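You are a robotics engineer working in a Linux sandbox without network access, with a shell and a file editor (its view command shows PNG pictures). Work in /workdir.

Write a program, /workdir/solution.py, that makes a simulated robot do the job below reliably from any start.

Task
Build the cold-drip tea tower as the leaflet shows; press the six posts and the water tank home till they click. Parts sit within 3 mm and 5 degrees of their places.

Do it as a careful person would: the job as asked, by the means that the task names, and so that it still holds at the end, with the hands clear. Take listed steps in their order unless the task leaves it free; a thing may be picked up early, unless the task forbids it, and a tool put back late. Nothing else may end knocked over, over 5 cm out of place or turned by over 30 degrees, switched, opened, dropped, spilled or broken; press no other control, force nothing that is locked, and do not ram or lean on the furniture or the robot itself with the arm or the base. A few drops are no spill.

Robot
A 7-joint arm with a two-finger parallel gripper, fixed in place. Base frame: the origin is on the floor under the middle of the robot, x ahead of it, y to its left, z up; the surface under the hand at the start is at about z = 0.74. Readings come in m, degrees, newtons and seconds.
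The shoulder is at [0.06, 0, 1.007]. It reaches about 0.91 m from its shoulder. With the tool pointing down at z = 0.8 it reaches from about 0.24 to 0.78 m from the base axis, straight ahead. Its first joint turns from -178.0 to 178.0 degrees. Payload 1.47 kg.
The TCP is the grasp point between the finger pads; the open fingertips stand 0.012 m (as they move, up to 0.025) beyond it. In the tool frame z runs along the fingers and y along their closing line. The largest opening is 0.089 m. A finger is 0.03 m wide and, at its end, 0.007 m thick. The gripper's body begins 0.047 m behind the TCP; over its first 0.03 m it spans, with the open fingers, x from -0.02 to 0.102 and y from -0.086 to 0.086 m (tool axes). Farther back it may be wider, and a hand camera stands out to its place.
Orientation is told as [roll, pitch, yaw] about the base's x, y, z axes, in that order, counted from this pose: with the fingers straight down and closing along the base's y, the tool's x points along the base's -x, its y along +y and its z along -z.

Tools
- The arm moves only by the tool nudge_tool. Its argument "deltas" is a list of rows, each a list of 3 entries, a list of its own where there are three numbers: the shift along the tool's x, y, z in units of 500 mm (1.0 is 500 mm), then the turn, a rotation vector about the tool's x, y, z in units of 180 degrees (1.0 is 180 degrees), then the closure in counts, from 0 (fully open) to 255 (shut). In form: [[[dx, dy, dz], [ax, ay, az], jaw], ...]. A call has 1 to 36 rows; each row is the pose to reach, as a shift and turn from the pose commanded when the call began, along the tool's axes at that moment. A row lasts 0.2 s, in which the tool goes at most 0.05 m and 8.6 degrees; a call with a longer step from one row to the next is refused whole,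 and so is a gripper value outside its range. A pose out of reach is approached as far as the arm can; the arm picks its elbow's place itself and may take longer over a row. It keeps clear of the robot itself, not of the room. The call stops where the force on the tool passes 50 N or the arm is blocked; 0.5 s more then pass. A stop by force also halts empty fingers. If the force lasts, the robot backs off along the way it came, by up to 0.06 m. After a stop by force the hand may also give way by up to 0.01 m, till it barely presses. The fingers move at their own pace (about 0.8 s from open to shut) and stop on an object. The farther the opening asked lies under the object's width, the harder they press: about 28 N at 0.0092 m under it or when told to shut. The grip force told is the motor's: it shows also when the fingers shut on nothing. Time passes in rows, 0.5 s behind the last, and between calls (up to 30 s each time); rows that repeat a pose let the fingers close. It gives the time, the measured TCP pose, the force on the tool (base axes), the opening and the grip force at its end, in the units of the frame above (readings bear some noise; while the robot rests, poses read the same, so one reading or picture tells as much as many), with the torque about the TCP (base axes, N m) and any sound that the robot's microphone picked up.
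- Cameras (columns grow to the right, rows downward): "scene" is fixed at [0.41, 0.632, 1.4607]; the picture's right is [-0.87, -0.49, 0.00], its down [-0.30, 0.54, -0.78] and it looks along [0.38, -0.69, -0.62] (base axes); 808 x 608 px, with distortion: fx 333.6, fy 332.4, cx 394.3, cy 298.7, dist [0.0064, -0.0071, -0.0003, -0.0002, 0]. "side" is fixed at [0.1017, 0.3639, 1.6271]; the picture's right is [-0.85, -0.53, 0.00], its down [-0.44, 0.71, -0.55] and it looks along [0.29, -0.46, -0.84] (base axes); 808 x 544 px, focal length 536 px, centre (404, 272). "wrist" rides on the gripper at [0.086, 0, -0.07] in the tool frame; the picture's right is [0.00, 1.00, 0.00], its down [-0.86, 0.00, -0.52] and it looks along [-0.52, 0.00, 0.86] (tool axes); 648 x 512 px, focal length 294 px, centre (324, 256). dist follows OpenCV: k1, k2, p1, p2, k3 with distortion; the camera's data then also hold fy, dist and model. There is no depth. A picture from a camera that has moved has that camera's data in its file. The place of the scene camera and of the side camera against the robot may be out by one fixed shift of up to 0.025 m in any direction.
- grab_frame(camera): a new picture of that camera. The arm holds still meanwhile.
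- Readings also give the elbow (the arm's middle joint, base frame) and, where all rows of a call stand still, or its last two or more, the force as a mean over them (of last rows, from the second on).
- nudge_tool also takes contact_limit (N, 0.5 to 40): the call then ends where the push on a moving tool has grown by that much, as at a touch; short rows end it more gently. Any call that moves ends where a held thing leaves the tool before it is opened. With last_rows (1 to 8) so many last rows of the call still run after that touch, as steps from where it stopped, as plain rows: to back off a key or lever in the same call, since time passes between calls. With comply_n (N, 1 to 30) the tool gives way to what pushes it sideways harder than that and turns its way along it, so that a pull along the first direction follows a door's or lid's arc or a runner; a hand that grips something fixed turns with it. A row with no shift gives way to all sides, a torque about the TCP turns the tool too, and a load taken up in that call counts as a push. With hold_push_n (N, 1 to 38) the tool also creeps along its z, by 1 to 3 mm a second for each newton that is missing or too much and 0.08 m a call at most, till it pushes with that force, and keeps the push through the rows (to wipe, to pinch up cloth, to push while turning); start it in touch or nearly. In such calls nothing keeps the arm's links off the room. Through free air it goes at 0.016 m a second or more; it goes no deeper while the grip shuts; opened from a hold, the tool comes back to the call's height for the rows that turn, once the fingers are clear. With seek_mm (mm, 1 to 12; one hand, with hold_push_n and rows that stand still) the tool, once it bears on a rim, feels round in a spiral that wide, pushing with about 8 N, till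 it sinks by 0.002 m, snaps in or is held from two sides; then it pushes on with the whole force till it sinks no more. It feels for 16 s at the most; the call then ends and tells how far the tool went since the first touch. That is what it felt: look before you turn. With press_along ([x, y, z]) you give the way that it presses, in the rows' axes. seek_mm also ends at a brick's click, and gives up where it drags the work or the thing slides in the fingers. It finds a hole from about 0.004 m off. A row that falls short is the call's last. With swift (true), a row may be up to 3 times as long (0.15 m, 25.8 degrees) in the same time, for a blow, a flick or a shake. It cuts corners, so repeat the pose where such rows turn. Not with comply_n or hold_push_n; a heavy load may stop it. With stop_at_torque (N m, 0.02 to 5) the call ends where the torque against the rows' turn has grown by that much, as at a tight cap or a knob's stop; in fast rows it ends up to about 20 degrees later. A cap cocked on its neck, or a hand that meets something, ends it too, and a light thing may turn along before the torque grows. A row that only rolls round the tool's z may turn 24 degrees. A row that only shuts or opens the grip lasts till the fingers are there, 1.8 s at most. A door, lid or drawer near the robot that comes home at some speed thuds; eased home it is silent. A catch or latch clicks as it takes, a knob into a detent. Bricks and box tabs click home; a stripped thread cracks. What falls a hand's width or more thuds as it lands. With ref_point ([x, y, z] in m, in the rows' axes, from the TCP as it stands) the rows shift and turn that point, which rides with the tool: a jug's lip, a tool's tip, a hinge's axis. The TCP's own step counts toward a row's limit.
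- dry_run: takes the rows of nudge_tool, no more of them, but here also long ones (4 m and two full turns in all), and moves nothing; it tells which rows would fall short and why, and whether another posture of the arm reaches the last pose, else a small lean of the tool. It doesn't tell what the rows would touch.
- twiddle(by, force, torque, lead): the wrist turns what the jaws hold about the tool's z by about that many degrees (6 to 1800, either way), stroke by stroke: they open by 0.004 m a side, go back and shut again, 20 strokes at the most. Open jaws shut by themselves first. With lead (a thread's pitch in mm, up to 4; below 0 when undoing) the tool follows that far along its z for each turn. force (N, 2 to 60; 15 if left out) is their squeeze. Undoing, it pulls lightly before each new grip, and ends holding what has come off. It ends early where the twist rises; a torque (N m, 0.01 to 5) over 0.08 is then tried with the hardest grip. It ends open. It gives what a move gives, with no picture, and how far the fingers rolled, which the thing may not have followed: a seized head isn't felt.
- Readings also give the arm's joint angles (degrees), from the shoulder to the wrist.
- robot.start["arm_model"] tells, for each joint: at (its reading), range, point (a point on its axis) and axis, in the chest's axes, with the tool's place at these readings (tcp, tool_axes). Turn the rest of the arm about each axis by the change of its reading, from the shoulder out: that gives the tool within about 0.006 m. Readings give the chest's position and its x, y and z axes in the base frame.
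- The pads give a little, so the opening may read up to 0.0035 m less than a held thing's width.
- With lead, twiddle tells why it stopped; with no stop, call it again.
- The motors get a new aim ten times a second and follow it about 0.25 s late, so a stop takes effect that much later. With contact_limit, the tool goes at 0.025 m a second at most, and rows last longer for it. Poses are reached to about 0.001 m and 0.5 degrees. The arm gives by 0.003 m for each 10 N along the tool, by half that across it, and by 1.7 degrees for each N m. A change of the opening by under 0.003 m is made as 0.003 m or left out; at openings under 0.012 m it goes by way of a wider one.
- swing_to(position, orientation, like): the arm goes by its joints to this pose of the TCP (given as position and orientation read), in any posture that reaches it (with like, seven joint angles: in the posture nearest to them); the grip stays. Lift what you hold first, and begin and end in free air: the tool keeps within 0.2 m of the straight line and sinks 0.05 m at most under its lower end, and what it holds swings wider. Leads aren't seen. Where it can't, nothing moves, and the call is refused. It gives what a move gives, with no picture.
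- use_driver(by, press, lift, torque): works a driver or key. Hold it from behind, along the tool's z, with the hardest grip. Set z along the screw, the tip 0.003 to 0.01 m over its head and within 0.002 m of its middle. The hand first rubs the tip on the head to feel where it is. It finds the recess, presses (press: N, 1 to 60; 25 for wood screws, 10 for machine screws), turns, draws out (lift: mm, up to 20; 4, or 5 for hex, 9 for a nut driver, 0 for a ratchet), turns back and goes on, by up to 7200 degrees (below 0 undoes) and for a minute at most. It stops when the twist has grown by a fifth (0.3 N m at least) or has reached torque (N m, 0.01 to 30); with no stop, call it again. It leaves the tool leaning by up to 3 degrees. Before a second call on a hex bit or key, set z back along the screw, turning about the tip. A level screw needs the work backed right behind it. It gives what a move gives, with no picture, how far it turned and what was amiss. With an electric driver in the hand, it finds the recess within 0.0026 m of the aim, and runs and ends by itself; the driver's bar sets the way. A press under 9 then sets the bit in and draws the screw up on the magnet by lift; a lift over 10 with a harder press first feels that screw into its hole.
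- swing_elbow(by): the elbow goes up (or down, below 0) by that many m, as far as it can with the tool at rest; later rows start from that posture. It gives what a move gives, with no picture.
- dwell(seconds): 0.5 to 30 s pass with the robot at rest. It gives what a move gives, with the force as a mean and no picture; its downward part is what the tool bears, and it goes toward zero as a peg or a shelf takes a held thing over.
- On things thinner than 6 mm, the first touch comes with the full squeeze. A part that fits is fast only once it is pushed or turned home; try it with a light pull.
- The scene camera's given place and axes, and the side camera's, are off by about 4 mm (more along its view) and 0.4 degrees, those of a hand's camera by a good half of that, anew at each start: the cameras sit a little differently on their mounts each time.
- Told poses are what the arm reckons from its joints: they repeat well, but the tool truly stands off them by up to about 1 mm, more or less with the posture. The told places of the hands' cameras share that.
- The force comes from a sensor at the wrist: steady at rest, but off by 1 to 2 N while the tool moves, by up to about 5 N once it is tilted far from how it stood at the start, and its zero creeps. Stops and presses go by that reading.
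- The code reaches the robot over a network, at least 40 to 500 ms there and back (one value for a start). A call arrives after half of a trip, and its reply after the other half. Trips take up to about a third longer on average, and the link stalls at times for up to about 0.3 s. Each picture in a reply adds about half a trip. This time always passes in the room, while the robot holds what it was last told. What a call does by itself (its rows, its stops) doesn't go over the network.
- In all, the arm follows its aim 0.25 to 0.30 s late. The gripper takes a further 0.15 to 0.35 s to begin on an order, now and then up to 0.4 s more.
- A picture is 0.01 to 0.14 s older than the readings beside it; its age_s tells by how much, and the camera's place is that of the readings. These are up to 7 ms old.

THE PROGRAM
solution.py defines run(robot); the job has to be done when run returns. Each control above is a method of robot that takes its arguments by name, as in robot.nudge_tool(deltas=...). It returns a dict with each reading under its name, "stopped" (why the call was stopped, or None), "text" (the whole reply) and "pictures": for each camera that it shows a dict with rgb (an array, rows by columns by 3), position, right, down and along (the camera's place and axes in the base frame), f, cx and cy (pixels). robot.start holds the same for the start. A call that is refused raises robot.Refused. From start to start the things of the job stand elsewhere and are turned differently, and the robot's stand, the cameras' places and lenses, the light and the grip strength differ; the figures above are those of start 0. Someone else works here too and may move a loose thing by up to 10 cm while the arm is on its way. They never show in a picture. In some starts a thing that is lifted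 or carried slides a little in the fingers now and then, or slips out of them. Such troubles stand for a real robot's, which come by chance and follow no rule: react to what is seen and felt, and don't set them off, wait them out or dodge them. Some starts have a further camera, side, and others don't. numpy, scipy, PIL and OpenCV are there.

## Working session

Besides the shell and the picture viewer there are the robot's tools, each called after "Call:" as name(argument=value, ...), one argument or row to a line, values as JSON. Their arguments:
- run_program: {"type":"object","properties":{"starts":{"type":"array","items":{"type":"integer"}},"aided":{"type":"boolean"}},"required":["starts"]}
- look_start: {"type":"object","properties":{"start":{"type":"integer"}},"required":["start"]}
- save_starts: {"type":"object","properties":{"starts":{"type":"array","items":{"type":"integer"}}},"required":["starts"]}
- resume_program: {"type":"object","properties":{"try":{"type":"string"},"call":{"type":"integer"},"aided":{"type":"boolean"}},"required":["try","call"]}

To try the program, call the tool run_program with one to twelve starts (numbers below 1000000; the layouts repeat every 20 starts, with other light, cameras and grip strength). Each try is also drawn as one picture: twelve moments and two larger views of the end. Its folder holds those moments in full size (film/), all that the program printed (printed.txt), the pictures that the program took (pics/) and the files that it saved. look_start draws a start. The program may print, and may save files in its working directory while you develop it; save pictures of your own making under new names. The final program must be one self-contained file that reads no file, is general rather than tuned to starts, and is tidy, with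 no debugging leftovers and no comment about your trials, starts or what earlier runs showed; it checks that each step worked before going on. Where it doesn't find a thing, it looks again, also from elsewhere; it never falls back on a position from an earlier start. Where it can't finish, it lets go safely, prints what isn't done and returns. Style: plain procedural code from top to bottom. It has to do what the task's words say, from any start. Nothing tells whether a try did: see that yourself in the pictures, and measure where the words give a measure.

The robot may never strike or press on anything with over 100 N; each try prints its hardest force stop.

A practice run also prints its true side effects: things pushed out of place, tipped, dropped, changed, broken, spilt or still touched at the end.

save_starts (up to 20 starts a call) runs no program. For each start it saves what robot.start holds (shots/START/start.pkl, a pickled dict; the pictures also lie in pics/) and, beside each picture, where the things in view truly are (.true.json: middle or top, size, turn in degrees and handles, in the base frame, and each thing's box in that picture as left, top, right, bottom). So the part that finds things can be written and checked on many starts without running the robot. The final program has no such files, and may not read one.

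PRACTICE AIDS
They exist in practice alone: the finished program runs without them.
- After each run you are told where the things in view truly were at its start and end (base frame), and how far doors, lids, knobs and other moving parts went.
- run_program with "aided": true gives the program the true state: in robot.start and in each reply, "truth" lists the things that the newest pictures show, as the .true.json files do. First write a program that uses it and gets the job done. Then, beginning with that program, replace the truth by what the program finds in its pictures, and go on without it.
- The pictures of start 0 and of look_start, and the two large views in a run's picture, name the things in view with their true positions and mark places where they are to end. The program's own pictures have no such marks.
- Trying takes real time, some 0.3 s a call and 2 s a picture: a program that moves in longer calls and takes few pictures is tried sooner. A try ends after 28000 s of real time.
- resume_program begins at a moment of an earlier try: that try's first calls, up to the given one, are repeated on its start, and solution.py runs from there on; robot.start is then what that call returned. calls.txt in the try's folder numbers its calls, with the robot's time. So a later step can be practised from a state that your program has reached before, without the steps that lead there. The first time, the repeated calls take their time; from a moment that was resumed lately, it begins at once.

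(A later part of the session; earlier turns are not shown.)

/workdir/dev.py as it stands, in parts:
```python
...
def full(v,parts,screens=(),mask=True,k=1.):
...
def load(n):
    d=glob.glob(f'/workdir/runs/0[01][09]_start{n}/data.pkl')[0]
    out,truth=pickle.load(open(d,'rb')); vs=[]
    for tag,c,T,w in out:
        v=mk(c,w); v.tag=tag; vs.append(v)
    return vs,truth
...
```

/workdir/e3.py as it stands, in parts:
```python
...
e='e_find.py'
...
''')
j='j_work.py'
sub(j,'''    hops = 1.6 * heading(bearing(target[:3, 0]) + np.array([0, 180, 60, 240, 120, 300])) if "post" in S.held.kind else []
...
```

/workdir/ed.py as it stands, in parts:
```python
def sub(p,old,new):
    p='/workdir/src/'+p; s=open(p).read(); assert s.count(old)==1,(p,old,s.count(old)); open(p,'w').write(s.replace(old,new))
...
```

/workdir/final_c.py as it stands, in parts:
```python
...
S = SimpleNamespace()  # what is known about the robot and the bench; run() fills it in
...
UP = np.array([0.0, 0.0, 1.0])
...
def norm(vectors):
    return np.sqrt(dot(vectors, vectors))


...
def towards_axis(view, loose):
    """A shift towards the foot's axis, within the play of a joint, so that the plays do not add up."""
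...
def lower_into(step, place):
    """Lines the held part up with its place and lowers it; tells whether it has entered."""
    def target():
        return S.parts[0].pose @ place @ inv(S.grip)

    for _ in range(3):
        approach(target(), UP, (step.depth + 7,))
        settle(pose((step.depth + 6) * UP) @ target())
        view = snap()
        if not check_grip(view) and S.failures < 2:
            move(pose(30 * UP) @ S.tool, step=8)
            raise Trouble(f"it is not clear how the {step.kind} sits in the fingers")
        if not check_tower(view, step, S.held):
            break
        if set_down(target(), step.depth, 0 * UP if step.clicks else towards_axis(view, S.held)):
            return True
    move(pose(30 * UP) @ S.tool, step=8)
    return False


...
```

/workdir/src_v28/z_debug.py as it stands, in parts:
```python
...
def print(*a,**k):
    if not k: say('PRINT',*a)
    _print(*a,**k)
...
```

```bash
cd /workdir; cat > w2.py <<'E'
import pickle,glob,numpy as np
np.set_printoptions(precision=1,suppress=True,linewidth=220)
R=[]
def hd(a): a=np.radians(a); return np.array([np.cos(a),np.sin(a)])
for d in sorted(glob.glob('runs/0[23]*/log.pkl')):
    if d<'runs/020': continue
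    try: LOG=pickle.load(open(d,'rb'))[0]
    except Exception as e: continue
    def tr(e):
        t=e[5] or []
        if isinstance(t,dict): t=t.get('things',[])
        return t
    if not tr(LOG[-1]): continue
    def foot(e):
        ps=[t['centre'][:2] for t in tr(e) if t['name']=='thick post' and abs(t['centre'][2]-.812)<.002]
        f=[t['centre'][:2] for t in tr(e) if t['name']=='tower foot']
        if len(ps)!=3: ps=[]
        return 1000*np.mean(ps+f,0)
    def off(e,name,r=0,a=0):
        T={t['name']:t for t in tr(e)}
        if name not in T or 'tower foot' not in T: return np.full(2,np.nan)
        t=T[name]; return 1000*np.array(t['centre'][:2])-foot(e)-r*hd(t['yaw']+a)
    held=[i for i,e in enumerate(LOG) if e[4] and e[4][0]=='tank']
    if not held: continue
    b=LOG[held[-1]]; a=LOG[-1]
    if np.linalg.norm(off(a,'water tank'))>10: continue
    cam=b[0]; al=np.array(cam['along']); ri=np.array(cam['right'])[:2]; ri/=np.linalg.norm(ri); fw=np.array([-ri[1],ri[0]])
    M=np.array([fw,ri])
    row=[M@off(a,'water tank'),M@off(a,'drip nozzle',5.7,-90),M@off(b,'drip nozzle',5.7,-90),M@off(b,'small oak shelf',11.7,90),M@off(b,'large oak shelf',17.5,90)]
    R.append(row)
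    print(d[5:-8].ljust(14),'tank',row[0],'%.1f'%np.linalg.norm(row[0]),'noz after',row[1],'before',row[2],'small',row[3],'large',row[4],'cam down %.0f'%np.degrees(np.arcsin(-al[2])))
R=np.array(R); print(np.nanmean(R,0)); print(np.nanstd(R,0))
print('tank-noz after',np.nanmean(R[:,0]-R[:,1],0),np.nanstd(R[:,0]-R[:,1],0))
print('tank-noz before',np.nanmean(R[:,0]-R[:,2],0),np.nanstd(R[:,0]-R[:,2],0))
E
python w2.py
```

```text
020_start104   tank [-1.1  1.4] 1.8 noz after [-1.4  1.4] before [-1.4  1.4] small [-0.8  0.1] large [-0.   0.5] cam down -31
020_start70    tank [ 0.7 -1.6] 1.8 noz after [ 1.2 -1.2] before [ 0.1 -1.1] small [-0.4 -1.2] large [ 0.2 -0.4] cam down 29
020_start72    tank [-2.1  1.3] 2.5 noz after [-1.4  1.4] before [-1.8  0.4] small [-1.5  0.6] large [-0.7  0.5] cam down 29
020_start80    tank [ 1.  -0.4] 1.0 noz after [ 0.6 -0.3] before [ 0.6 -0.3] small [ 0.4 -0.1] large [0.4 1. ] cam down -16
020_start91    tank [1.8 0.9] 2.0 noz after [1.2 0.5] before [1.2 0.5] small [0.8 0.9] large [0.8 0.4] cam down -17
020_start93    tank [-1.3 -1.1] 1.7 noz after [-2.  -0.8] before [-1.2 -0.2] small [-0.8 -0.2] large [-0.8  0.2] cam down 32
021_start106   tank [-1.3 -0.2] 1.3 noz after [-0.8  0.1] before [-1.8 -0.3] small [-1.3  0.1] large [-0.8 -0.1] cam down 29
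021_start108   tank [-1.  -0.9] 1.3 noz after [-0.7 -0.2] before [0.2 0.1] small [-0.8  0.6] large [-1.  -0.3] cam down 29
021_start109   tank [ 0.2 -2. ] 2.0 noz after [ 0.6 -1.6] before [ 0.7 -1.4] small [ 0.4 -0.7] large [-1.  -0.2] cam down 29
021_start116   tank [-0.8  0.2] 0.8 noz after [-1.3  0.8] before [-1.2 -0.2] small [-1.1  0.7] large [-0.6  0. ] cam down 28
022_start121   tank [-2.7 -0.4] 2.8 noz after [-2.1 -0.8] before [-2.1 -0.8] small [-1.5 -0.4] large [-1.2 -0.1] cam down -31
022_start122   tank [-2.6 -1.4] 2.9 noz after [-2.  -1.2] before [-2.  -1.2] small [-1.4 -1. ] large [-0.9 -0.3] cam down 29
022_start123   tank [ 1.2 -0.2] 1.2 noz after [1.7 0.3] before [1.7 0.3] small [1.6 0.4] large [ 0.9 -0.3] cam down 59
022_start125   tank [-0.3  2.4] 2.4 noz after [0.2 2.2] before [0.1 2.2] small [-0.3  1.3] large [0.3 0.5] cam down 30
022_start127   tank [ 1.4 -0.7] 1.6 noz after [ 0.9 -0.3] before [ 0.9 -0.3] small [1. 0.] large [0.5 0.1] cam down 30
022_start134   tank [-0.8  1.5] 1.7 noz after [-1.2  1.4] before [-1.2  1.4] small [-0.9 -0. ] large [-0.4 -0.2] cam down 30
023_start135   tank [0.9 0.5] 1.0 noz after [ 1.1 -0.2] before [0.9 0.8] small [ 0.7 -0.3] large [ 0.7 -0.1] cam down 33
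023_start137   tank [0. 0.] 0.0 noz after [-0.  0.] before [0.8 0.5] small [0.6 0.7] large [0.2 0.1] cam down 60
023_start138   tank [-1.1  0.6] 1.2 noz after [-1.2  0.5] before [-1.2  0.5] small [-0.5 -0. ] large [-1.1  0.1] cam down 29
023_start139   tank [-0.3 -1. ] 1.0 noz after [ 0.1 -1.6] before [ 0.6 -0.7] small [-0.6 -0.3] large [-0.6 -0.1] cam down -1
023_start141   tank [-1.8  0.6] 1.9 noz after [-1.9  0.4] before [-0.9  0.5] small [-0.6  0.6] large [-0.3  0.9] cam down -32
023_start142   tank [-1.7 -0.2] 1.8 noz after [-1.1 -0.1] before [-0.1 -0. ] small [-0.6  0.1] large [-0.9 -0.3] cam down 29
024_start144   tank [-0.9 -2.1] 2.2 noz after [-0.3 -1.8] before [-0.4 -1.7] small [ 0.2 -1.1] large [ 0.3 -0.3] cam down -17
024_start159   tank [-0.2  2.1] 2.1 noz after [0.4 2.4] before [1.1 1.3] small [0.9 1.1] large [0.2 0.5] cam down 59
025_start149   tank [-0.9 -1.1] 1.4 noz after [-1.1 -0.8] before [ 1.  -0.6] small [ 1.4 -0.6] large [ 0.1 -1.1] cam down 29
028_start160   tank [-1.3 -0.4] 1.3 noz after [-0.6  0.1] before [-0.7 -0.8] small [ 0.  -0.7] large [-1.1  0.6] cam down -16
028_start164   tank [1.3 0.8] 1.5 noz after [1.  0.5] before [1.  0.5] small [0.3 1.2] large [0.2 0.5] cam down -31
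028_start165   tank [1.5 1.6] 2.2 noz after [0.6 2.1] before [1.8 1.3] small [0.5 0.3] large [0.5 0.7] cam down 29
028_start170   tank [ 1.9 -0.6] 2.0 noz after [ 1.5 -0.9] before [1.1 0.2] small [0.9 0.2] large [ 0.4 -0.3] cam down 29
028_start173   tank [-1.9  1.2] 2.3 noz after [-2.   1.9] before [-1.2  1.3] small [-1.2  0.9] large [-0.2  0.6] cam down -31
028_start178   tank [ 0.6 -1.5] 1.6 noz after [ 0.4 -1.9] before [-0.4 -1.5] small [ 0.2 -1.7] large [ 0.2 -0.7] cam down 29
029_start161   tank [0.2 0.8] 0.8 noz after [0.9 0.5] before [-0.2  0.3] small [0.4 0.7] large [0.8 0. ] cam down -31
029_start162   tank [-1.   1.9] 2.1 noz after [-1.3  1.1] before [-1.1  0.1] small [-0.6  0.1] large [ 0.1 -0.2] cam down 29
029_start163   tank [-0.5 -1. ] 1.1 noz after [ 0.1 -1.5] before [ 1. -1.] small [-0.6 -0.4] large [-0.7 -0.3] cam down 59
029_start167   tank [-0.5 -1.1] 1.2 noz after [-1.1 -0.7] before [-1.1 -0.8] small [ 0.2 -0.4] large [ 0.4 -0.9] cam down 29
029_start168   tank [0.8 0. ] 0.8 noz after [0.1 0.3] before [0.1 0.3] small [ 0.8 -0.6] large [ 0.2 -0.6] cam down 29
030_start169   tank [-1.  -0.1] 1.0 noz after [-0.8  0. ] before [-0.6  0.3] small [0.3 0.3] large [ 0.2 -0.4] cam down 29
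030_start171   tank [ 1.3 -1.4] 2.0 noz after [ 0.6 -1.7] before [ 0.8 -0.7] small [1.1 0.2] large [ 0.9 -0.3] cam down -32
030_start172   tank [-1.  -0.8] 1.3 noz after [-1.1 -0.9] before [ 0.3 -0.6] small [-0.7 -0.2] large [-0.8 -0.9] cam down 30
030_start174   tank [-2.2  1.3] 2.5 noz after [-1.8  0.6] before [-1. -0.] small [-1.7  0.6] large [-1.2  0.4] cam down 29
030_start175   tank [ 0.4 -2. ] 2.0 noz after [ 0.4 -1.5] before [-0.6 -1.7] small [-0.3 -0.8] large [ 0.8 -0.3] cam down 31
030_start176   tank [-0.9  1.2] 1.5 noz after [-1.3  0.8] before [-0.2  0.9] small [ 0.  -0.2] large [-0.6  0. ] cam down 29
036_start178   tank [ 0.2 -0.1] 0.2 noz after [ 0.1 -0.1] before [ 0.1 -0.1] small [ 0.2 -1.7] large [ 0.2 -0.7] cam down 29
[[-0.4 -0.1]
 [-0.3 -0. ]
 [-0.2 -0. ]
 [-0.1 -0. ]
 [-0.1 -0. ]]
[[1.2 1.2]
 [1.1 1.1]
 [1.  0.9]
 [0.8 0.7]
 [0.7 0.5]]
tank-noz after [-0. -0.] [0.5 0.4]
tank-noz before [-0.2 -0. ] [0.8 0.5]
```

```bash
cd /workdir; grep -v "nudge_tool\|dwell\|swing_to\|grab_frame" runs/037_start2030/calls.txt | head; ls runs/037_start2030/pics | grep png | tr '\n' ' '; cat mont.py | head -20; awk '$2>1090 && $2<1300 {printf "%s:%s:%s ", $1,$2,substr($4,1,2)}' runs/037_start2030/calls.txt
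```

```text
000_scene.png 000_side.png 000_wrist.png 005_wrist.png 008_wrist.png 012_wrist.png 015_wrist.png 019_wrist.png 022_wrist.png 026_wrist.png 029_wrist.png 033_wrist.png 036_wrist.png 040_wrist.png 043_wrist.png 047_wrist.png 050_wrist.png 054_wrist.png 057_wrist.png 061_wrist.png 064_wrist.png 068_wrist.png 071_wrist.png 075_wrist.png 078_wrist.png 082_wrist.png 090_wrist.png 096_wrist.png 1012_wrist.png 1019_wrist.png 101_wrist.png 1036_wrist.png 1041_wrist.png 1044_wrist.png 1048_wrist.png 1063_wrist.png 1068_wrist.png 106_wrist.png 1081_wrist.png 110_wrist.png 113_wrist.png 118_wrist.png 121_wrist.png 125_wrist.png 128_wrist.png 132_wrist.png 135_wrist.png 139_wrist.png 142_wrist.png 146_wrist.png 149_wrist.png 154_wrist.png 157_wrist.png 162_wrist.png 165_wrist.png 168_wrist.png 172_wrist.png 176_wrist.png 186_wrist.png 194_wrist.png 208_wrist.png 212_wrist.png 215_wrist.png 221_wrist.png 235_wrist.png 239_wrist.png 256_wrist.png 259_wrist.png 262_wrist.png 267_wrist.png 281_wrist.png 288_wrist.png 306_wrist.png 309_wrist.png 312_wrist.png 317_wrist.png 335_wrist.png 342_wrist.png 359_wrist.png 363_wrist.png 367_wrist.png 372_wrist.png 388_wrist.png 395_wrist.png 410_wrist.png 418_wrist.png 422_wrist.png 428_wrist.png 448_wrist.png 462_wrist.png 465_wrist.png 470_wrist.png 490_wrist.png 497_wrist.png 512_wrist.png 518_wrist.png 521_wrist.png 525_wrist.png 544_wrist.png 551_wrist.png 565_wrist.png 569_wrist.png 572_wrist.png 577_wrist.png 591_wrist.png 598_wrist.png 613_wrist.png 617_wrist.png 620_wrist.png 624_wrist.png 643_wrist.png 650_wrist.png 667_wrist.png 670_wrist.png 674_wrist.png 678_wrist.png 694_wrist.png 701_wrist.png 719_wrist.png 722_wrist.png 725_wrist.png 729_wrist.png 749_wrist.png 756_wrist.png 771_wrist.png 774_wrist.png 777_wrist.png 783_wrist.png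 795_wrist.png 810_wrist.png 813_wrist.png 818_wrist.png 825_wrist.png 828_wrist.png 834_wrist.png 851_wrist.png 857_wrist.png 871_wrist.png 877_wrist.png 882_wrist.png 889_wrist.png 908_wrist.png 923_wrist.png 927_wrist.png 931_wrist.png 951_wrist.png 958_wrist.png 977_wrist.png 981_wrist.png 985_wrist.png 988_wrist.png 996_wrist.png import sys,cv2,numpy as np
out=sys.argv[1]; cols=int(sys.argv[2]); sc=float(sys.argv[3]); fs=sys.argv[4:]
ims=[cv2.imread(f) for f in fs]
ims=[cv2.resize(i,None,fx=sc,fy=sc,interpolation=cv2.INTER_AREA if sc<1 else cv2.INTER_CUBIC) for i in ims]
h=max(i.shape[0] for i in ims); w=max(i.shape[1] for i in ims)
rows=(len(ims)+cols-1)//cols
M=np.zeros((rows*h,cols*w,3),np.uint8)
for k,i in enumerate(ims):
    M[k//cols*h:k//cols*h+i.shape[0],k%cols*w:k%cols*w+i.shape[1]]=i
    cv2.putText(M,fs[k][-32:],(k%cols*w+3,k//cols*h+14),0,0.45,(0,0,255),1)
cv2.imwrite(out,M)
687:1090.2:nu 688:1091.7:nu 689:1093.2:nu 690:1097.3:nu 691:1098.5:sw 692:1100.6:nu 693:1104.5:nu 694:1105.6:sw 695:1107.1:nu 696:1108.2:dw 697:1108.3:gr 698:1110.5:nu 699:1111.4:nu 700:1112.3:nu 701:1113.2:nu 702:1114.1:nu 703:1115.2:dw 704:1115.4:gr 705:1116.9:nu 706:1117.8:nu 707:1118.7:nu 708:1119.5:nu 709:1121.0:nu 710:1123.1:nu 711:1124.3:nu 712:1126.2:nu 713:1128.1:nu 714:1130.0:nu 715:1131.9:nu 716:1133.6:nu 717:1135.3:nu 718:1136.4:dw 719:1136.5:gr 720:1140.1:sw 721:1141.2:dw 722:1141.3:gr 723:1144.2:sw 724:1145.4:dw 725:1145.5:gr 726:1153.2:nu 727:1155.3:sw 728:1157.3:sw 729:1159.1:sw 730:1160.2:dw 731:1160.3:gr 732:1162.5:nu 733:1164.2:nu 734:1165.7:nu 735:1166.6:nu 736:1168.3:nu 737:1169.8:nu 738:1171.1:nu 739:1174.6:nu 740:1175.7:nu 741:1176.8:dw 742:1176.9:gr 743:1179.4:nu 744:1180.3:nu 745:1181.4:nu 746:1182.3:nu 747:1183.2:nu 748:1185.1:nu 749:1186.8:nu 750:1188.2:nu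 751:1189.9:nu 752:1191.7:nu 753:1193.3:sw 754:1195.3:sw 755:1197.1:sw 756:1198.2:dw 757:1198.3:gr 758:1201.3:sw 759:1202.4:dw 760:1202.5:gr 761:1204.7:nu 762:1207.2:sw 763:1208.2:sw 764:1209.3:dw 765:1209.4:gr 766:1212.5:nu 767:1214.4:nu 768:1215.5:nu 769:1217.2:nu 770:1219.7:sw 771:1220.8:dw 772:1220.9:gr 773:1223.8:sw 774:1224.9:dw 775:1225.0:gr 776:1227.9:nu 777:1229.3:sw 778:1230.3:sw 779:1231.4:dw 780:1231.6:gr 781:1233.8:nu 782:1235.5:nu 783:1237.2:nu 784:1238.0:nu 785:1238.9:nu 786:1240.0:nu 787:1240.9:nu 788:1242.6:nu 789:1244.1:nu 790:1245.4:nu 791:1247.3:nu 792:1249.4:nu 793:1251.5:nu 794:1254.2:nu 795:1255.3:sw 796:1256.4:dw 797:1256.5:gr 798:1259.1:nu 799:1260.0:nu 800:1260.8:nu 801:1261.9:nu 802:1263.0:dw 803:1263.1:gr 804:1264.7:nu 805:1265.6:nu 806:1266.5:nu 807:1267.4:nu 808:1268.7:nu 809:1270.0:nu 810:1271.4:nu 811:1272.3:nu 812:1274.0:nu 813:1275.6:nu 814:1277.0:nu 815:1278.7:nu 816:1279.9:dw 817:1280.0:gr 818:1282.2:sw 819:1283.9:sw 820:1286.5:sw 821:1288.6:sw 822:1289.7:dw 823:1289.8:gr 824:1292.4:sw 825:1294.1:sw 826:1295.2:dw 827:1295.4:gr 
```

```bash
cd /workdir; p=runs/037_start2030/pics; python mont.py v/m.png 3 0.8 $p/810_wrist.png $p/813_wrist.png $p/818_wrist.png $p/825_wrist.png $p/828_wrist.png $p/834_wrist.png
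```

```text
(no output)
```

View /workdir/v/m.png

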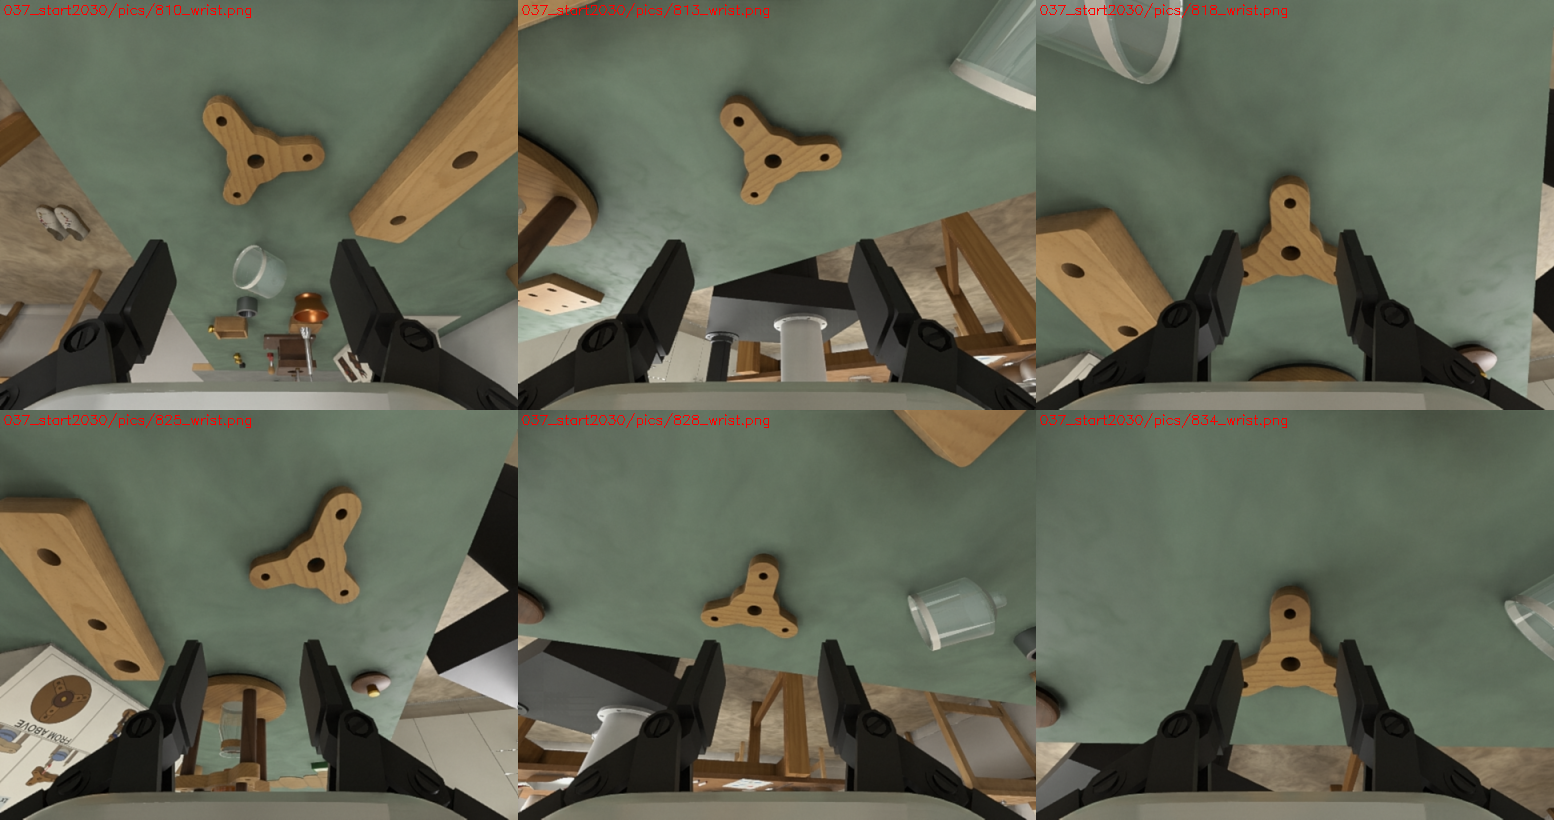

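```bash
cd /workdir; python - <<'E'
from ed import *
sub('j_work.py','0 * UP if step.clicks else towards_axis(view, S.held)','0 * UP if "post" in step.kind else towards_axis(view, S.held)')
E
sh build.sh; awk 'length>120' solution.py; diff final_c.py solution.py; cp solution.py final_d.py
```

```text
1599c1599
<         if set_down(target(), step.depth, 0 * UP if step.clicks else towards_axis(view, S.held)):
---
>         if set_down(target(), step.depth, 0 * UP if "post" in step.kind else towards_axis(view, S.held)):
```

Call:
run_program(
  starts=[3001,3002,3003,3005,3007,3016],
)

```text
start 3001: the program ran to its end; ended at 1411 s after 896 calls; force stops 0; side effects: none; picture: runs/039_start3001/film.png
truly, at the start (base frame, m): tower foot middle [0.38, 0.249, 0.751], turned 49.0 degrees; small carafe middle [0.282, 0.365, 0.779], turned 160.0 degrees; large oak shelf middle [0.406, 0.536, 0.747], turned 112.0 degrees; amber brewing glass middle [0.618, 0.407, 0.775], turned 47.0 degrees; steel infuser middle [0.693, -0.012, 0.763], turned -101.0 degrees; drip dish middle [0.583, -0.024, 0.748], turned -51.0 degrees; small oak shelf middle [0.582, 0.17, 0.747], turned -125.0 degrees; drip nozzle middle [0.537, 0.385, 0.761], turned 21.0 degrees; tank lid middle [0.487, 0.091, 0.753], turned 1.0 degrees; thick post middle [0.126, 0.541, 0.808], turned -43.0 degrees; thick post middle [0.164, 0.505, 0.808], turned -43.0 degrees; thick post middle [0.202, 0.47, 0.808], turned -43.0 degrees; thin post middle [0.087, 0.5, 0.8], turned -43.0 degrees; thin post middle [0.125, 0.465, 0.8], turned -43.0 degrees; thin post middle [0.163, 0.429, 0.8], turned -43.0 degrees; water tank middle [0.769, 0.069, 0.769], turned -171.0 degrees
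truly, at the end (base frame, m): tower foot middle [0.38, 0.249, 0.751], turned 49.0 degrees; small carafe middle [0.381, 0.25, 0.794], turned 128.0 degrees; large oak shelf middle [0.368, 0.261, 0.868], turned 49.0 degrees; amber brewing glass middle [0.381, 0.249, 0.888], turned 126.0 degrees; steel infuser middle [0.381, 0.25, 0.911], turned -45.0 degrees; drip dish middle [0.381, 0.25, 0.936], turned -46.0 degrees; small oak shelf middle [0.392, 0.253, 0.965], turned -71.0 degrees; drip nozzle middle [0.386, 0.246, 0.972], turned 49.0 degrees; tank lid middle [0.381, 0.249, 1.058], turned 5.0 degrees; thick post middle [0.329, 0.294, 0.812], turned -54.0 degrees; thick post middle [0.367, 0.182, 0.812], turned -9.0 degrees; thick post middle [0.445, 0.271, 0.812], turned -39.0 degrees; thin post middle [0.372, 0.204, 0.917], turned 125.0 degrees; thin post middle [0.346, 0.28, 0.917], turned -39.0 degrees; thin post middle [0.424, 0.264, 0.917], turned -159.0 degrees; water tank middle [0.382, 0.249, 1.016], turned 109.0 degrees
Trying again: the fingers did not close on the infuser.
The tower is built.

start 3002: the program ran to its end; ended at 1416 s after 940 calls; force stops 0; side effects: none; picture: runs/039_start3002/film.png
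truly, at the start (base frame, m): tower foot middle [0.472, -0.045, 0.751], turned 8.0 degrees; small carafe middle [0.287, 0.271, 0.779], turned 88.0 degrees; large oak shelf middle [0.555, 0.258, 0.747], turned -161.0 degrees; amber brewing glass middle [0.739, -0.332, 0.775], turned 64.0 degrees; steel infuser middle [0.482, -0.475, 0.763], turned -135.0 degrees; drip dish middle [0.376, -0.361, 0.748], turned 89.0 degrees; small oak shelf middle [0.441, -0.248, 0.747], turned 167.0 degrees; drip nozzle middle [0.662, -0.335, 0.761], turned 14.0 degrees; tank lid middle [0.302, -0.251, 0.753], turned -165.0 degrees; thick post middle [0.405, 0.302, 0.808], turned -90.0 degrees; thick post middle [0.405, 0.25, 0.808], turned -90.0 degrees; thick post middle [0.405, 0.198, 0.808], turned -90.0 degrees; thin post middle [0.349, 0.302, 0.8], turned -90.0 degrees; thin post middle [0.349, 0.25, 0.8], turned -90.0 degrees; thin post middle [0.349, 0.198, 0.8], turned -90.0 degrees; water tank middle [0.482, -0.276, 0.768], turned 64.0 degrees
truly, at the end (base frame, m): tower foot middle [0.472, -0.045, 0.751], turned 8.0 degrees; small carafe middle [0.473, -0.045, 0.794], turned -23.0 degrees; large oak shelf middle [0.459, -0.055, 0.868], turned 128.0 degrees; amber brewing glass middle [0.473, -0.045, 0.888], turned 162.0 degrees; steel infuser middle [0.473, -0.044, 0.911], turned -82.0 degrees; drip dish middle [0.472, -0.045, 0.936], turned 98.0 degrees; small oak shelf middle [0.464, -0.052, 0.965], turned 128.0 degrees; drip nozzle middle [0.475, -0.051, 0.972], turned 8.0 degrees; tank lid middle [0.473, -0.045, 1.058], turned -145.0 degrees; thick post middle [0.463, 0.022, 0.812], turned -97.0 degrees; thick post middle [0.535, -0.071, 0.812], turned -112.0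 degrees; thick post middle [0.418, -0.087, 0.812], turned -157.0 degrees; thin post middle [0.436, -0.073, 0.917], turned 57.0 degrees; thin post middle [0.515, -0.062, 0.917], turned -172.0 degrees; thin post middle [0.466, 0.001, 0.917], turned -67.0 degrees; water tank middle [0.474, -0.045, 1.016], turned 32.0 degrees
The tower is built.

start 3003: the program ran to its end; ended at 1533 s after 875 calls; force stops 0; side effects: none; picture: runs/039_start3003/film.png
truly, at the start (base frame, m): tower foot middle [0.612, 0.033, 0.751], turned 95.0 degrees; small carafe middle [0.454, 0.168, 0.779], turned -86.0 degrees; large oak shelf middle [0.641, 0.371, 0.747], turned -141.0 degrees; amber brewing glass middle [0.695, -0.392, 0.775], turned -21.0 degrees; steel infuser middle [0.547, -0.281, 0.763], turned -90.0 degrees; drip dish middle [0.377, -0.299, 0.748], turned 80.0 degrees; small oak shelf middle [0.501, -0.141, 0.747], turned -9.0 degrees; drip nozzle middle [0.482, -0.367, 0.761], turned -27.0 degrees; tank lid middle [0.434, 0.014, 0.753], turned -153.0 degrees; thick post middle [0.446, 0.437, 0.808], turned -83.0 degrees; thick post middle [0.453, 0.386, 0.808], turned -83.0 degrees; thick post middle [0.459, 0.334, 0.808], turned -83.0 degrees; thin post middle [0.39, 0.43, 0.8], turned -83.0 degrees; thin post middle [0.397, 0.378, 0.8], turned -83.0 degrees; thin post middle [0.404, 0.327, 0.8], turned -83.0 degrees; water tank middle [0.506, -0.238, 0.77], turned -58.0 degrees
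truly, at the end (base frame, m): tower foot middle [0.613, 0.033, 0.751], turned 95.0 degrees; small carafe middle [0.613, 0.034, 0.794], turned -82.0 degrees; large oak shelf middle [0.623, 0.02, 0.868], turned -145.0 degrees; amber brewing glass middle [0.613, 0.035, 0.888], turned 60.0 degrees; steel infuser middle [0.614, 0.035, 0.911], turned -65.0 degrees; drip dish middle [0.614, 0.035, 0.936], turned 130.0 degrees; small oak shelf middle [0.618, 0.045, 0.965], turned -25.0 degrees; drip nozzle middle [0.619, 0.034, 0.972], turned 96.0 degrees; tank lid middle [0.613, 0.034, 1.058], turned -87.0 degrees; thick post middle [0.641, 0.095, 0.812], turned -123.0 degrees; thick post middle [0.545, 0.027, 0.812], turned 178.0 degrees; thick post middle [0.652, -0.022, 0.812], turned -168.0 degrees; thin post middle [0.64, -0.004, 0.917], turned -152.0 degrees; thin post middle [0.567, 0.029, 0.917], turned -167.0 degrees; thin post middle [0.632, 0.076, 0.917], turned -92.0 degrees; water tank middle [0.613, 0.033, 1.016], turned -94.0 degrees
The tower is built.

start 3005: the program ran to its end; ended at 1577 s after 884 calls; force stops 0; side effects: none; picture: runs/039_start3005/film.png
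truly, at the start (base frame, m): tower foot middle [0.5, 0.046, 0.751], turned 131.0 degrees; small carafe middle [0.343, 0.461, 0.779], turned -177.0 degrees; large oak shelf middle [0.565, 0.266, 0.747], turned -5.0 degrees; amber brewing glass middle [0.671, -0.129, 0.767], turned 126.0 degrees; steel infuser middle [0.345, -0.393, 0.763], turned -70.0 degrees; drip dish middle [0.446, -0.393, 0.748], turned 10.0 degrees; small oak shelf middle [0.436, -0.205, 0.747], turned -82.0 degrees; drip nozzle middle [0.675, -0.254, 0.761], turned 54.0 degrees; tank lid middle [0.303, -0.144, 0.753], turned -80.0 degrees; thick post middle [0.425, 0.343, 0.808], turned -84.0 degrees; thick post middle [0.43, 0.291, 0.808], turned -84.0 degrees; thick post middle [0.435, 0.24, 0.808], turned -84.0 degrees; thin post middle [0.369, 0.337, 0.8], turned -84.0 degrees; thin post middle [0.374, 0.286, 0.8], turned -84.0 degrees; thin post middle [0.38, 0.234, 0.8], turned -84.0 degrees; water tank middle [0.348, -0.254, 0.769], turned 133.0 degrees
truly, at the end (base frame, m): tower foot middle [0.5, 0.046, 0.751], turned 131.0 degrees; small carafe middle [0.501, 0.047, 0.794], turned 128.0 degrees; large oak shelf middle [0.497, 0.064, 0.868], turned 11.0 degrees; amber brewing glass middle [0.501, 0.048, 0.888], turned -139.0 degrees; steel infuser middle [0.502, 0.048, 0.911], turned -30.0 degrees; drip dish middle [0.502, 0.049, 0.936], turned 51.0 degrees; small oak shelf middle [0.512, 0.043, 0.965], turned -109.0 degrees; drip nozzle middle [0.505, 0.052, 0.972], turned 132.0 degrees; tank lid middle [0.501, 0.047, 1.058], turned -54.0 degrees; thick post middle [0.448, 0.002, 0.812], turned -132.0 degrees; thick post middle [0.564, 0.024, 0.812], turned -133.0 degrees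; thick post middle [0.487, 0.113, 0.812], turned -103.0 degrees; thin post middle [0.544, 0.032, 0.917], turned -147.0 degrees; thin post middle [0.465, 0.017, 0.917], turned 47.0 degrees; thin post middle [0.492, 0.092, 0.917], turned -59.0 degrees; water tank middle [0.501, 0.048, 1.016], turned 116.0 degrees
The tower is built.

start 3007: the program ran to its end; ended at 1526 s after 945 calls; force stops 0; side effects: none; picture: runs/039_start3007/film.png
truly, at the start (base frame, m): tower foot middle [0.525, -0.044, 0.751], turned -136.0 degrees; small carafe middle [0.346, 0.024, 0.779], turned 141.0 degrees; large oak shelf middle [0.552, 0.248, 0.747], turned 133.0 degrees; amber brewing glass middle [0.497, -0.391, 0.775], turned -81.0 degrees; steel infuser middle [0.414, -0.493, 0.763], turned 177.0 degrees; drip dish middle [0.354, -0.398, 0.748], turned -91.0 degrees; small oak shelf middle [0.446, -0.236, 0.747], turned -90.0 degrees; drip nozzle middle [0.662, -0.441, 0.761], turned -99.0 degrees; tank lid middle [0.267, -0.091, 0.753], turned -111.0 degrees; thick post middle [0.388, 0.284, 0.808], turned -107.0 degrees; thick post middle [0.373, 0.235, 0.808], turned -107.0 degrees; thick post middle [0.358, 0.185, 0.808], turned -107.0 degrees; thin post middle [0.335, 0.301, 0.8], turned -107.0 degrees; thin post middle [0.32, 0.251, 0.8], turned -107.0 degrees; thin post middle [0.304, 0.201, 0.8], turned -107.0 degrees; water tank middle [0.345, -0.294, 0.769], turned 83.0 degrees
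truly, at the end (base frame, m): tower foot middle [0.525, -0.044, 0.751], turned -136.0 degrees; small carafe middle [0.526, -0.045, 0.794], turned 94.0 degrees; large oak shelf middle [0.509, -0.049, 0.868], turned 104.0 degrees; amber brewing glass middle [0.525, -0.045, 0.888], turned -67.0 degrees; steel infuser middle [0.525, -0.046, 0.911], turned -154.0 degrees; drip dish middle [0.526, -0.046, 0.936], turned -64.0 degrees; small oak shelf middle [0.529, -0.034, 0.965], turned -17.0 degrees; drip nozzle middle [0.524, -0.051, 0.972], turned -15.0 degrees; tank lid middle [0.526, -0.045, 1.058], turned -171.0 degrees; thick post middle [0.572, -0.094, 0.812], turned -144.0 degrees; thick post middle [0.459, -0.06, 0.812], turned -175.0 degrees; thick post middle [0.544, 0.021, 0.812], turned -93.0 degrees; thin post middle [0.481, -0.055, 0.917], turned 42.0 degrees; thin post middle [0.539, -0.001, 0.917], turned -109.0 degrees; thin post middle [0.557, -0.078, 0.917], turned 165.0 degrees; water tank middle [0.525, -0.046, 1.016], turned 103.0 degrees
Trying again: the dish slipped out of the fingers.
Trying again: the dish slipped out of the fingers.
The tower is built.

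start 3016: the program ran to its end; ended at 1372 s after 916 calls; force stops 0; side effects: none; picture: runs/039_start3016/film.png
truly, at the start (base frame, m): tower foot middle [0.526, -0.093, 0.751], turned -83.0 degrees; small carafe middle [0.294, -0.25, 0.779], turned 175.0 degrees; large oak shelf middle [0.535, 0.154, 0.747], turned -168.0 degrees; amber brewing glass middle [0.45, -0.446, 0.775], turned 175.0 degrees; steel infuser middle [0.748, -0.41, 0.763], turned -66.0 degrees; drip dish middle [0.32, -0.324, 0.748], turned 88.0 degrees; small oak shelf middle [0.443, -0.343, 0.747], turned 169.0 degrees; drip nozzle middle [0.467, -0.244, 0.761], turned -59.0 degrees; tank lid middle [0.359, -0.536, 0.753], turned -40.0 degrees; thick post middle [0.401, 0.279, 0.808], turned -101.0 degrees; thick post middle [0.391, 0.228, 0.808], turned -101.0 degrees; thick post middle [0.381, 0.177, 0.808], turned -101.0 degrees; thin post middle [0.346, 0.29, 0.8], turned -101.0 degrees; thin post middle [0.336, 0.239, 0.8], turned -101.0 degrees; thin post middle [0.326, 0.188, 0.8], turned -101.0 degrees; water tank middle [0.322, -0.378, 0.769], turned -170.0 degrees
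truly, at the end (base frame, m): tower foot middle [0.526, -0.093, 0.751], turned -83.0 degrees; small carafe middle [0.526, -0.092, 0.794], turned -148.0 degrees; large oak shelf middle [0.519, -0.109, 0.868], turned 156.0 degrees; amber brewing glass middle [0.526, -0.093, 0.888], turned -178.0 degrees; steel infuser middle [0.527, -0.093, 0.911], turned -16.0 degrees; drip dish middle [0.528, -0.094, 0.936], turned 95.0 degrees; small oak shelf middle [0.522, -0.104, 0.965], turned 156.0 degrees; drip nozzle middle [0.529, -0.098, 0.972], turned 37.0 degrees; tank lid middle [0.526, -0.093, 1.058], turned -18.0 degrees; thick post middle [0.593, -0.085, 0.812], turned -123.0 degrees; thick post middle [0.485, -0.039, 0.812], turned 131.0 degrees; thick post middle [0.499, -0.156, 0.812], turned 161.0 degrees; thin post middle [0.508, -0.135, 0.917], turned 101.0 degrees; thin post middle [0.499, -0.056, 0.917], turned -49.0 degrees; thin post middle [0.572, -0.088, 0.917], turned -169.0 degrees; water tank middle [0.526, -0.093, 1.016], turned 130.0 degrees
Trying again: the infuser is no longer where it was.
The tower is built.
```

```bash
cd /workdir; cat > w3.py <<'E'
import pickle,glob,numpy as np
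np.set_printoptions(precision=1,suppress=True,linewidth=240,floatmode='fixed',sign=' ')
R=[]
def hd(a): a=np.radians(a); return np.array([np.cos(a),np.sin(a)])
for d in sorted(glob.glob('runs/0[23]*/log.pkl')):
    if d<'runs/023': continue
    try: LOG=pickle.load(open(d,'rb'))[0]
    except Exception as e: continue
    def tr(e):
        t=e[5] or []
        if isinstance(t,dict): t=t.get('things',[])
        return t
    if not tr(LOG[-1]): continue
    def foot(e):
        ps=[t['centre'][:2] for t in tr(e) if t['name']=='thick post' and abs(t['centre'][2]-.812)<.002]
        f=[t['centre'][:2] for t in tr(e) if t['name']=='tower foot']
        if len(ps)!=3: ps=[]
        return 1000*np.mean(ps+f,0)
    def off(e,name,r=0,a=0):
        T={t['name']:t for t in tr(e)}
        if name not in T or 'tower foot' not in T: return np.full(2,np.nan)
        t=T[name]; return 1000*np.array(t['centre'][:2])-foot(e)-r*hd(t['yaw']+a)
    held=[i for i,e in enumerate(LOG) if e[4] and e[4][0]=='dish']
    if not held: continue
    b=LOG[held[-1]]; c=LOG[held[-1]+1]; a=LOG[-1]
    if not np.linalg.norm(off(a,'drip dish'))<10: continue
    cam=b[0]; al=np.array(cam['along']); ri=np.array(cam['right'])[:2]; ri/=np.linalg.norm(ri); fw=np.array([-ri[1],ri[0]])
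    M=np.array([fw,ri])
    row=[M@off(b,'amber brewing glass'),M@off(b,'steel infuser'),M@off(c,'steel infuser'),M@off(c,'drip dish'),M@off(a,'steel infuser'),M@off(a,'drip dish')]
    R.append(row)
    print(d[5:-8].ljust(14),'before amb',row[0],'inf',row[1],'after inf',row[2],'dish',row[3],'%.1f'%np.linalg.norm(row[3]),'end inf',row[4],'dish',row[5],'%.1f'%np.linalg.norm(row[5]),'cam %.0f'%np.degrees(np.arcsin(-al[2])))
R=np.array(R); print(np.nanmean(R,0).T); print(np.nanstd(R,0).T)
E
python w3.py; grep -h "to axis" runs/0{28,29,30}*/log.txt | awk '{$1="";print}' | head -70 | column -c 200
```

```text
023_start135   before amb [ 1.8 -0.9] inf [ 1.8 -0.9] after inf [ 1.8 -0.9] dish [ 1.8 -0.9] 2.0 end inf [ 1.8 -0.9] dish [ 1.8 -0.9] 2.0 cam 59
023_start137   before amb [ 0.4  1.4] inf [ 0.9  0.5] after inf [ 0.9  0.5] dish [ 0.0  0.0] 0.0 end inf [ 1.4 -0.4] dish [ 1.4 -0.4] 1.4 cam 59
023_start138   before amb [ 1.1  1.0] inf [ 0.4  0.3] after inf [ 0.4  0.3] dish [-0.4 -0.3] 0.5 end inf [ 0.9  0.9] dish [-0.5  0.9] 1.0 cam 59
023_start139   before amb [-0.8  0.6] inf [-0.2 -0.2] after inf [-0.8  0.6] dish [-1.6 -0.1] 1.6 end inf [-0.8  0.6] dish [-1.6 -0.1] 1.6 cam 59
023_start141   before amb [-0.5  0.6] inf [ 0.5  1.0] after inf [ 0.5  1.0] dish [ 0.5  1.0] 1.1 end inf [ 0.1  1.9] dish [ 0.1  1.9] 1.9 cam 59
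023_start142   before amb [ 0.7  1.9] inf [ 0.7  1.9] after inf [-0.2  1.7] dish [-0.1  0.7] 0.8 end inf [-0.1  0.7] dish [-0.1  0.7] 0.8 cam 59
024_start144   before amb [ 0.9  0.4] inf [ 1.3 -0.5] after inf [ 0.0  0.0] dish [ 0.0  0.0] 0.0 end inf [ 0.9  0.4] dish [ 0.0  0.0] 0.0 cam 59
024_start149   before amb [-0.5  1.3] inf [-0.5  1.3] after inf [-0.5  1.3] dish [-0.9  0.4] 1.0 end inf [-0.9  0.4] dish [-0.9  0.4] 1.0 cam 59
024_start151   before amb [ 0.5  0.2] inf [ 1.4 -1.0] after inf [ 1.4 -1.0] dish [ 0.4 -0.8] 0.9 end inf [ 1.4 -1.0] dish [ 0.4 -0.8] 0.9 cam 59
024_start156   before amb [-0.4 -1.5] inf [-1.0 -0.7] after inf [-0.4 -1.5] dish [ 0.4 -1.0] 1.0 end inf [ 0.4 -1.0] dish [ 0.4 -1.0] 1.0 cam 59
024_start159   before amb [ 0.6  0.8] inf [ 1.2  0.1] after inf [ 0.5 -0.6] dish [-0.2  0.2] 0.2 end inf [-0.2  0.2] dish [-0.2  0.2] 0.2 cam 44
028_start160   before amb [-0.4 -1.2] inf [ 0.7 -0.3] after inf [ 0.7 -0.3] dish [ 0.7 -0.3] 0.8 end inf [ 0.5 -0.3] dish [ 0.5 -0.3] 0.6 cam 59
028_start164   before amb [-1.8 -0.3] inf [-2.3 -1.6] after inf [-0.9  0.1] dish [-0.5 -0.8] 0.9 end inf [-0.9  0.1] dish [-0.9  0.1] 0.9 cam 59
028_start165   before amb [ 1.2 -0.8] inf [ 1.2 -0.8] after inf [ 1.2 -0.8] dish [ 0.2 -0.8] 0.8 end inf [ 1.2 -0.8] dish [ 0.1 -1.8] 1.8 cam 59
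028_start170   before amb [ 0.7  1.2] inf [-0.1  0.5] after inf [ 0.7  1.2] dish [-0.1  0.5] 0.6 end inf [ 1.3  0.4] dish [ 1.3  0.4] 1.3 cam 59
028_start173   before amb [-0.0  0.4] inf [ 0.6  1.1] after inf [ 0.6  1.1] dish [-0.0  0.4] 0.4 end inf [-0.0  0.4] dish [-0.0  0.4] 0.4 cam 59
028_start178   before amb [-0.2 -0.1] inf [-0.2 -0.1] after inf [-0.2 -0.1] dish [-0.7  0.7] 1.0 end inf [-0.2 -0.1] dish [-0.2 -0.1] 0.2 cam 59
029_start161   before amb [-0.2 -0.3] inf [-1.1 -0.6] after inf [-0.2 -0.3] dish [ 0.8  0.0] 0.8 end inf [-0.2 -0.3] dish [ 0.8  0.0] 0.8 cam 59
029_start162   before amb [ 0.3  0.7] inf [-0.6  1.1] after inf [ 0.3  0.7] dish [-0.1 -0.2] 0.2 end inf [ 0.3  0.7] dish [ 0.3  0.7] 0.7 cam 59
029_start163   before amb [ 0.1 -0.8] inf [ 0.1 -0.8] after inf [ 0.1 -0.8] dish [ 0.1 -0.8] 0.8 end inf [ 0.1 -0.8] dish [ 0.3  0.2] 0.4 cam 59
029_start166   before amb [-0.5  1.8] inf [-0.5  1.8] after inf [-0.7  0.4] dish [-0.7  0.4] 0.8 end inf [-0.7  0.4] dish [-0.7  0.4] 0.8 cam 59
029_start167   before amb [-0.1 -0.2] inf [-0.4 -1.2] after inf [ 0.6 -1.5] dish [-0.1 -0.2] 0.2 end inf [-0.4 -1.2] dish [-1.3 -0.9] 1.6 cam 59
029_start168   before amb [ 0.6  0.1] inf [ 0.6  0.1] after inf [ 1.4  0.7] dish [-0.0  0.9] 0.9 end inf [ 0.6  1.3] dish [ 0.6  1.3] 1.5 cam 59
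030_start169   before amb [-0.5  1.3] inf [-0.5  1.3] after inf [-0.5  1.3] dish [-0.5  1.3] 1.4 end inf [ 0.4  0.9] dish [ 0.4  0.9] 1.0 cam 59
030_start171   before amb [-0.3 -0.5] inf [-0.3 -0.5] after inf [ 0.7 -0.6] dish [ 0.5 -1.6] 1.7 end inf [ 0.7 -0.6] dish [ 0.5 -1.6] 1.7 cam 59
030_start172   before amb [-0.0 -0.6] inf [-0.0 -0.6] after inf [-0.0 -0.6] dish [ 0.9 -1.0] 1.3 end inf [ 0.5  0.3] dish [ 1.3 -0.2] 1.3 cam 59
030_start174   before amb [ 1.3  0.8] inf [ 1.3  0.8] after inf [ 1.3  0.8] dish [ 0.4  0.4] 0.6 end inf [ 1.3  0.8] dish [ 0.8 -0.5] 0.9 cam 59
030_start175   before amb [ 0.0  0.0] inf [-0.5 -0.8] after inf [ 0.3 -1.4] dish [ 0.3 -1.4] 1.4 end inf [ 0.3 -1.4] dish [ 0.3 -1.4] 1.4 cam 59
030_start176   before amb [-0.8  0.1] inf [ 0.5  0.6] after inf [ 0.5  0.6] dish [ 0.1 -0.3] 0.4 end inf [ 0.5  0.6] dish [ 0.1 -0.3] 0.4 cam 59
[[ 0.1  0.2  0.3  0.0  0.3  0.2]
 [ 0.3  0.1  0.1 -0.1  0.1 -0.1]]
[[ 0.7  0.9  0.7  0.6  0.7  0.8]
 [ 0.9  0.9  0.9  0.7  0.8  0.8]]bash: column: command not found
```

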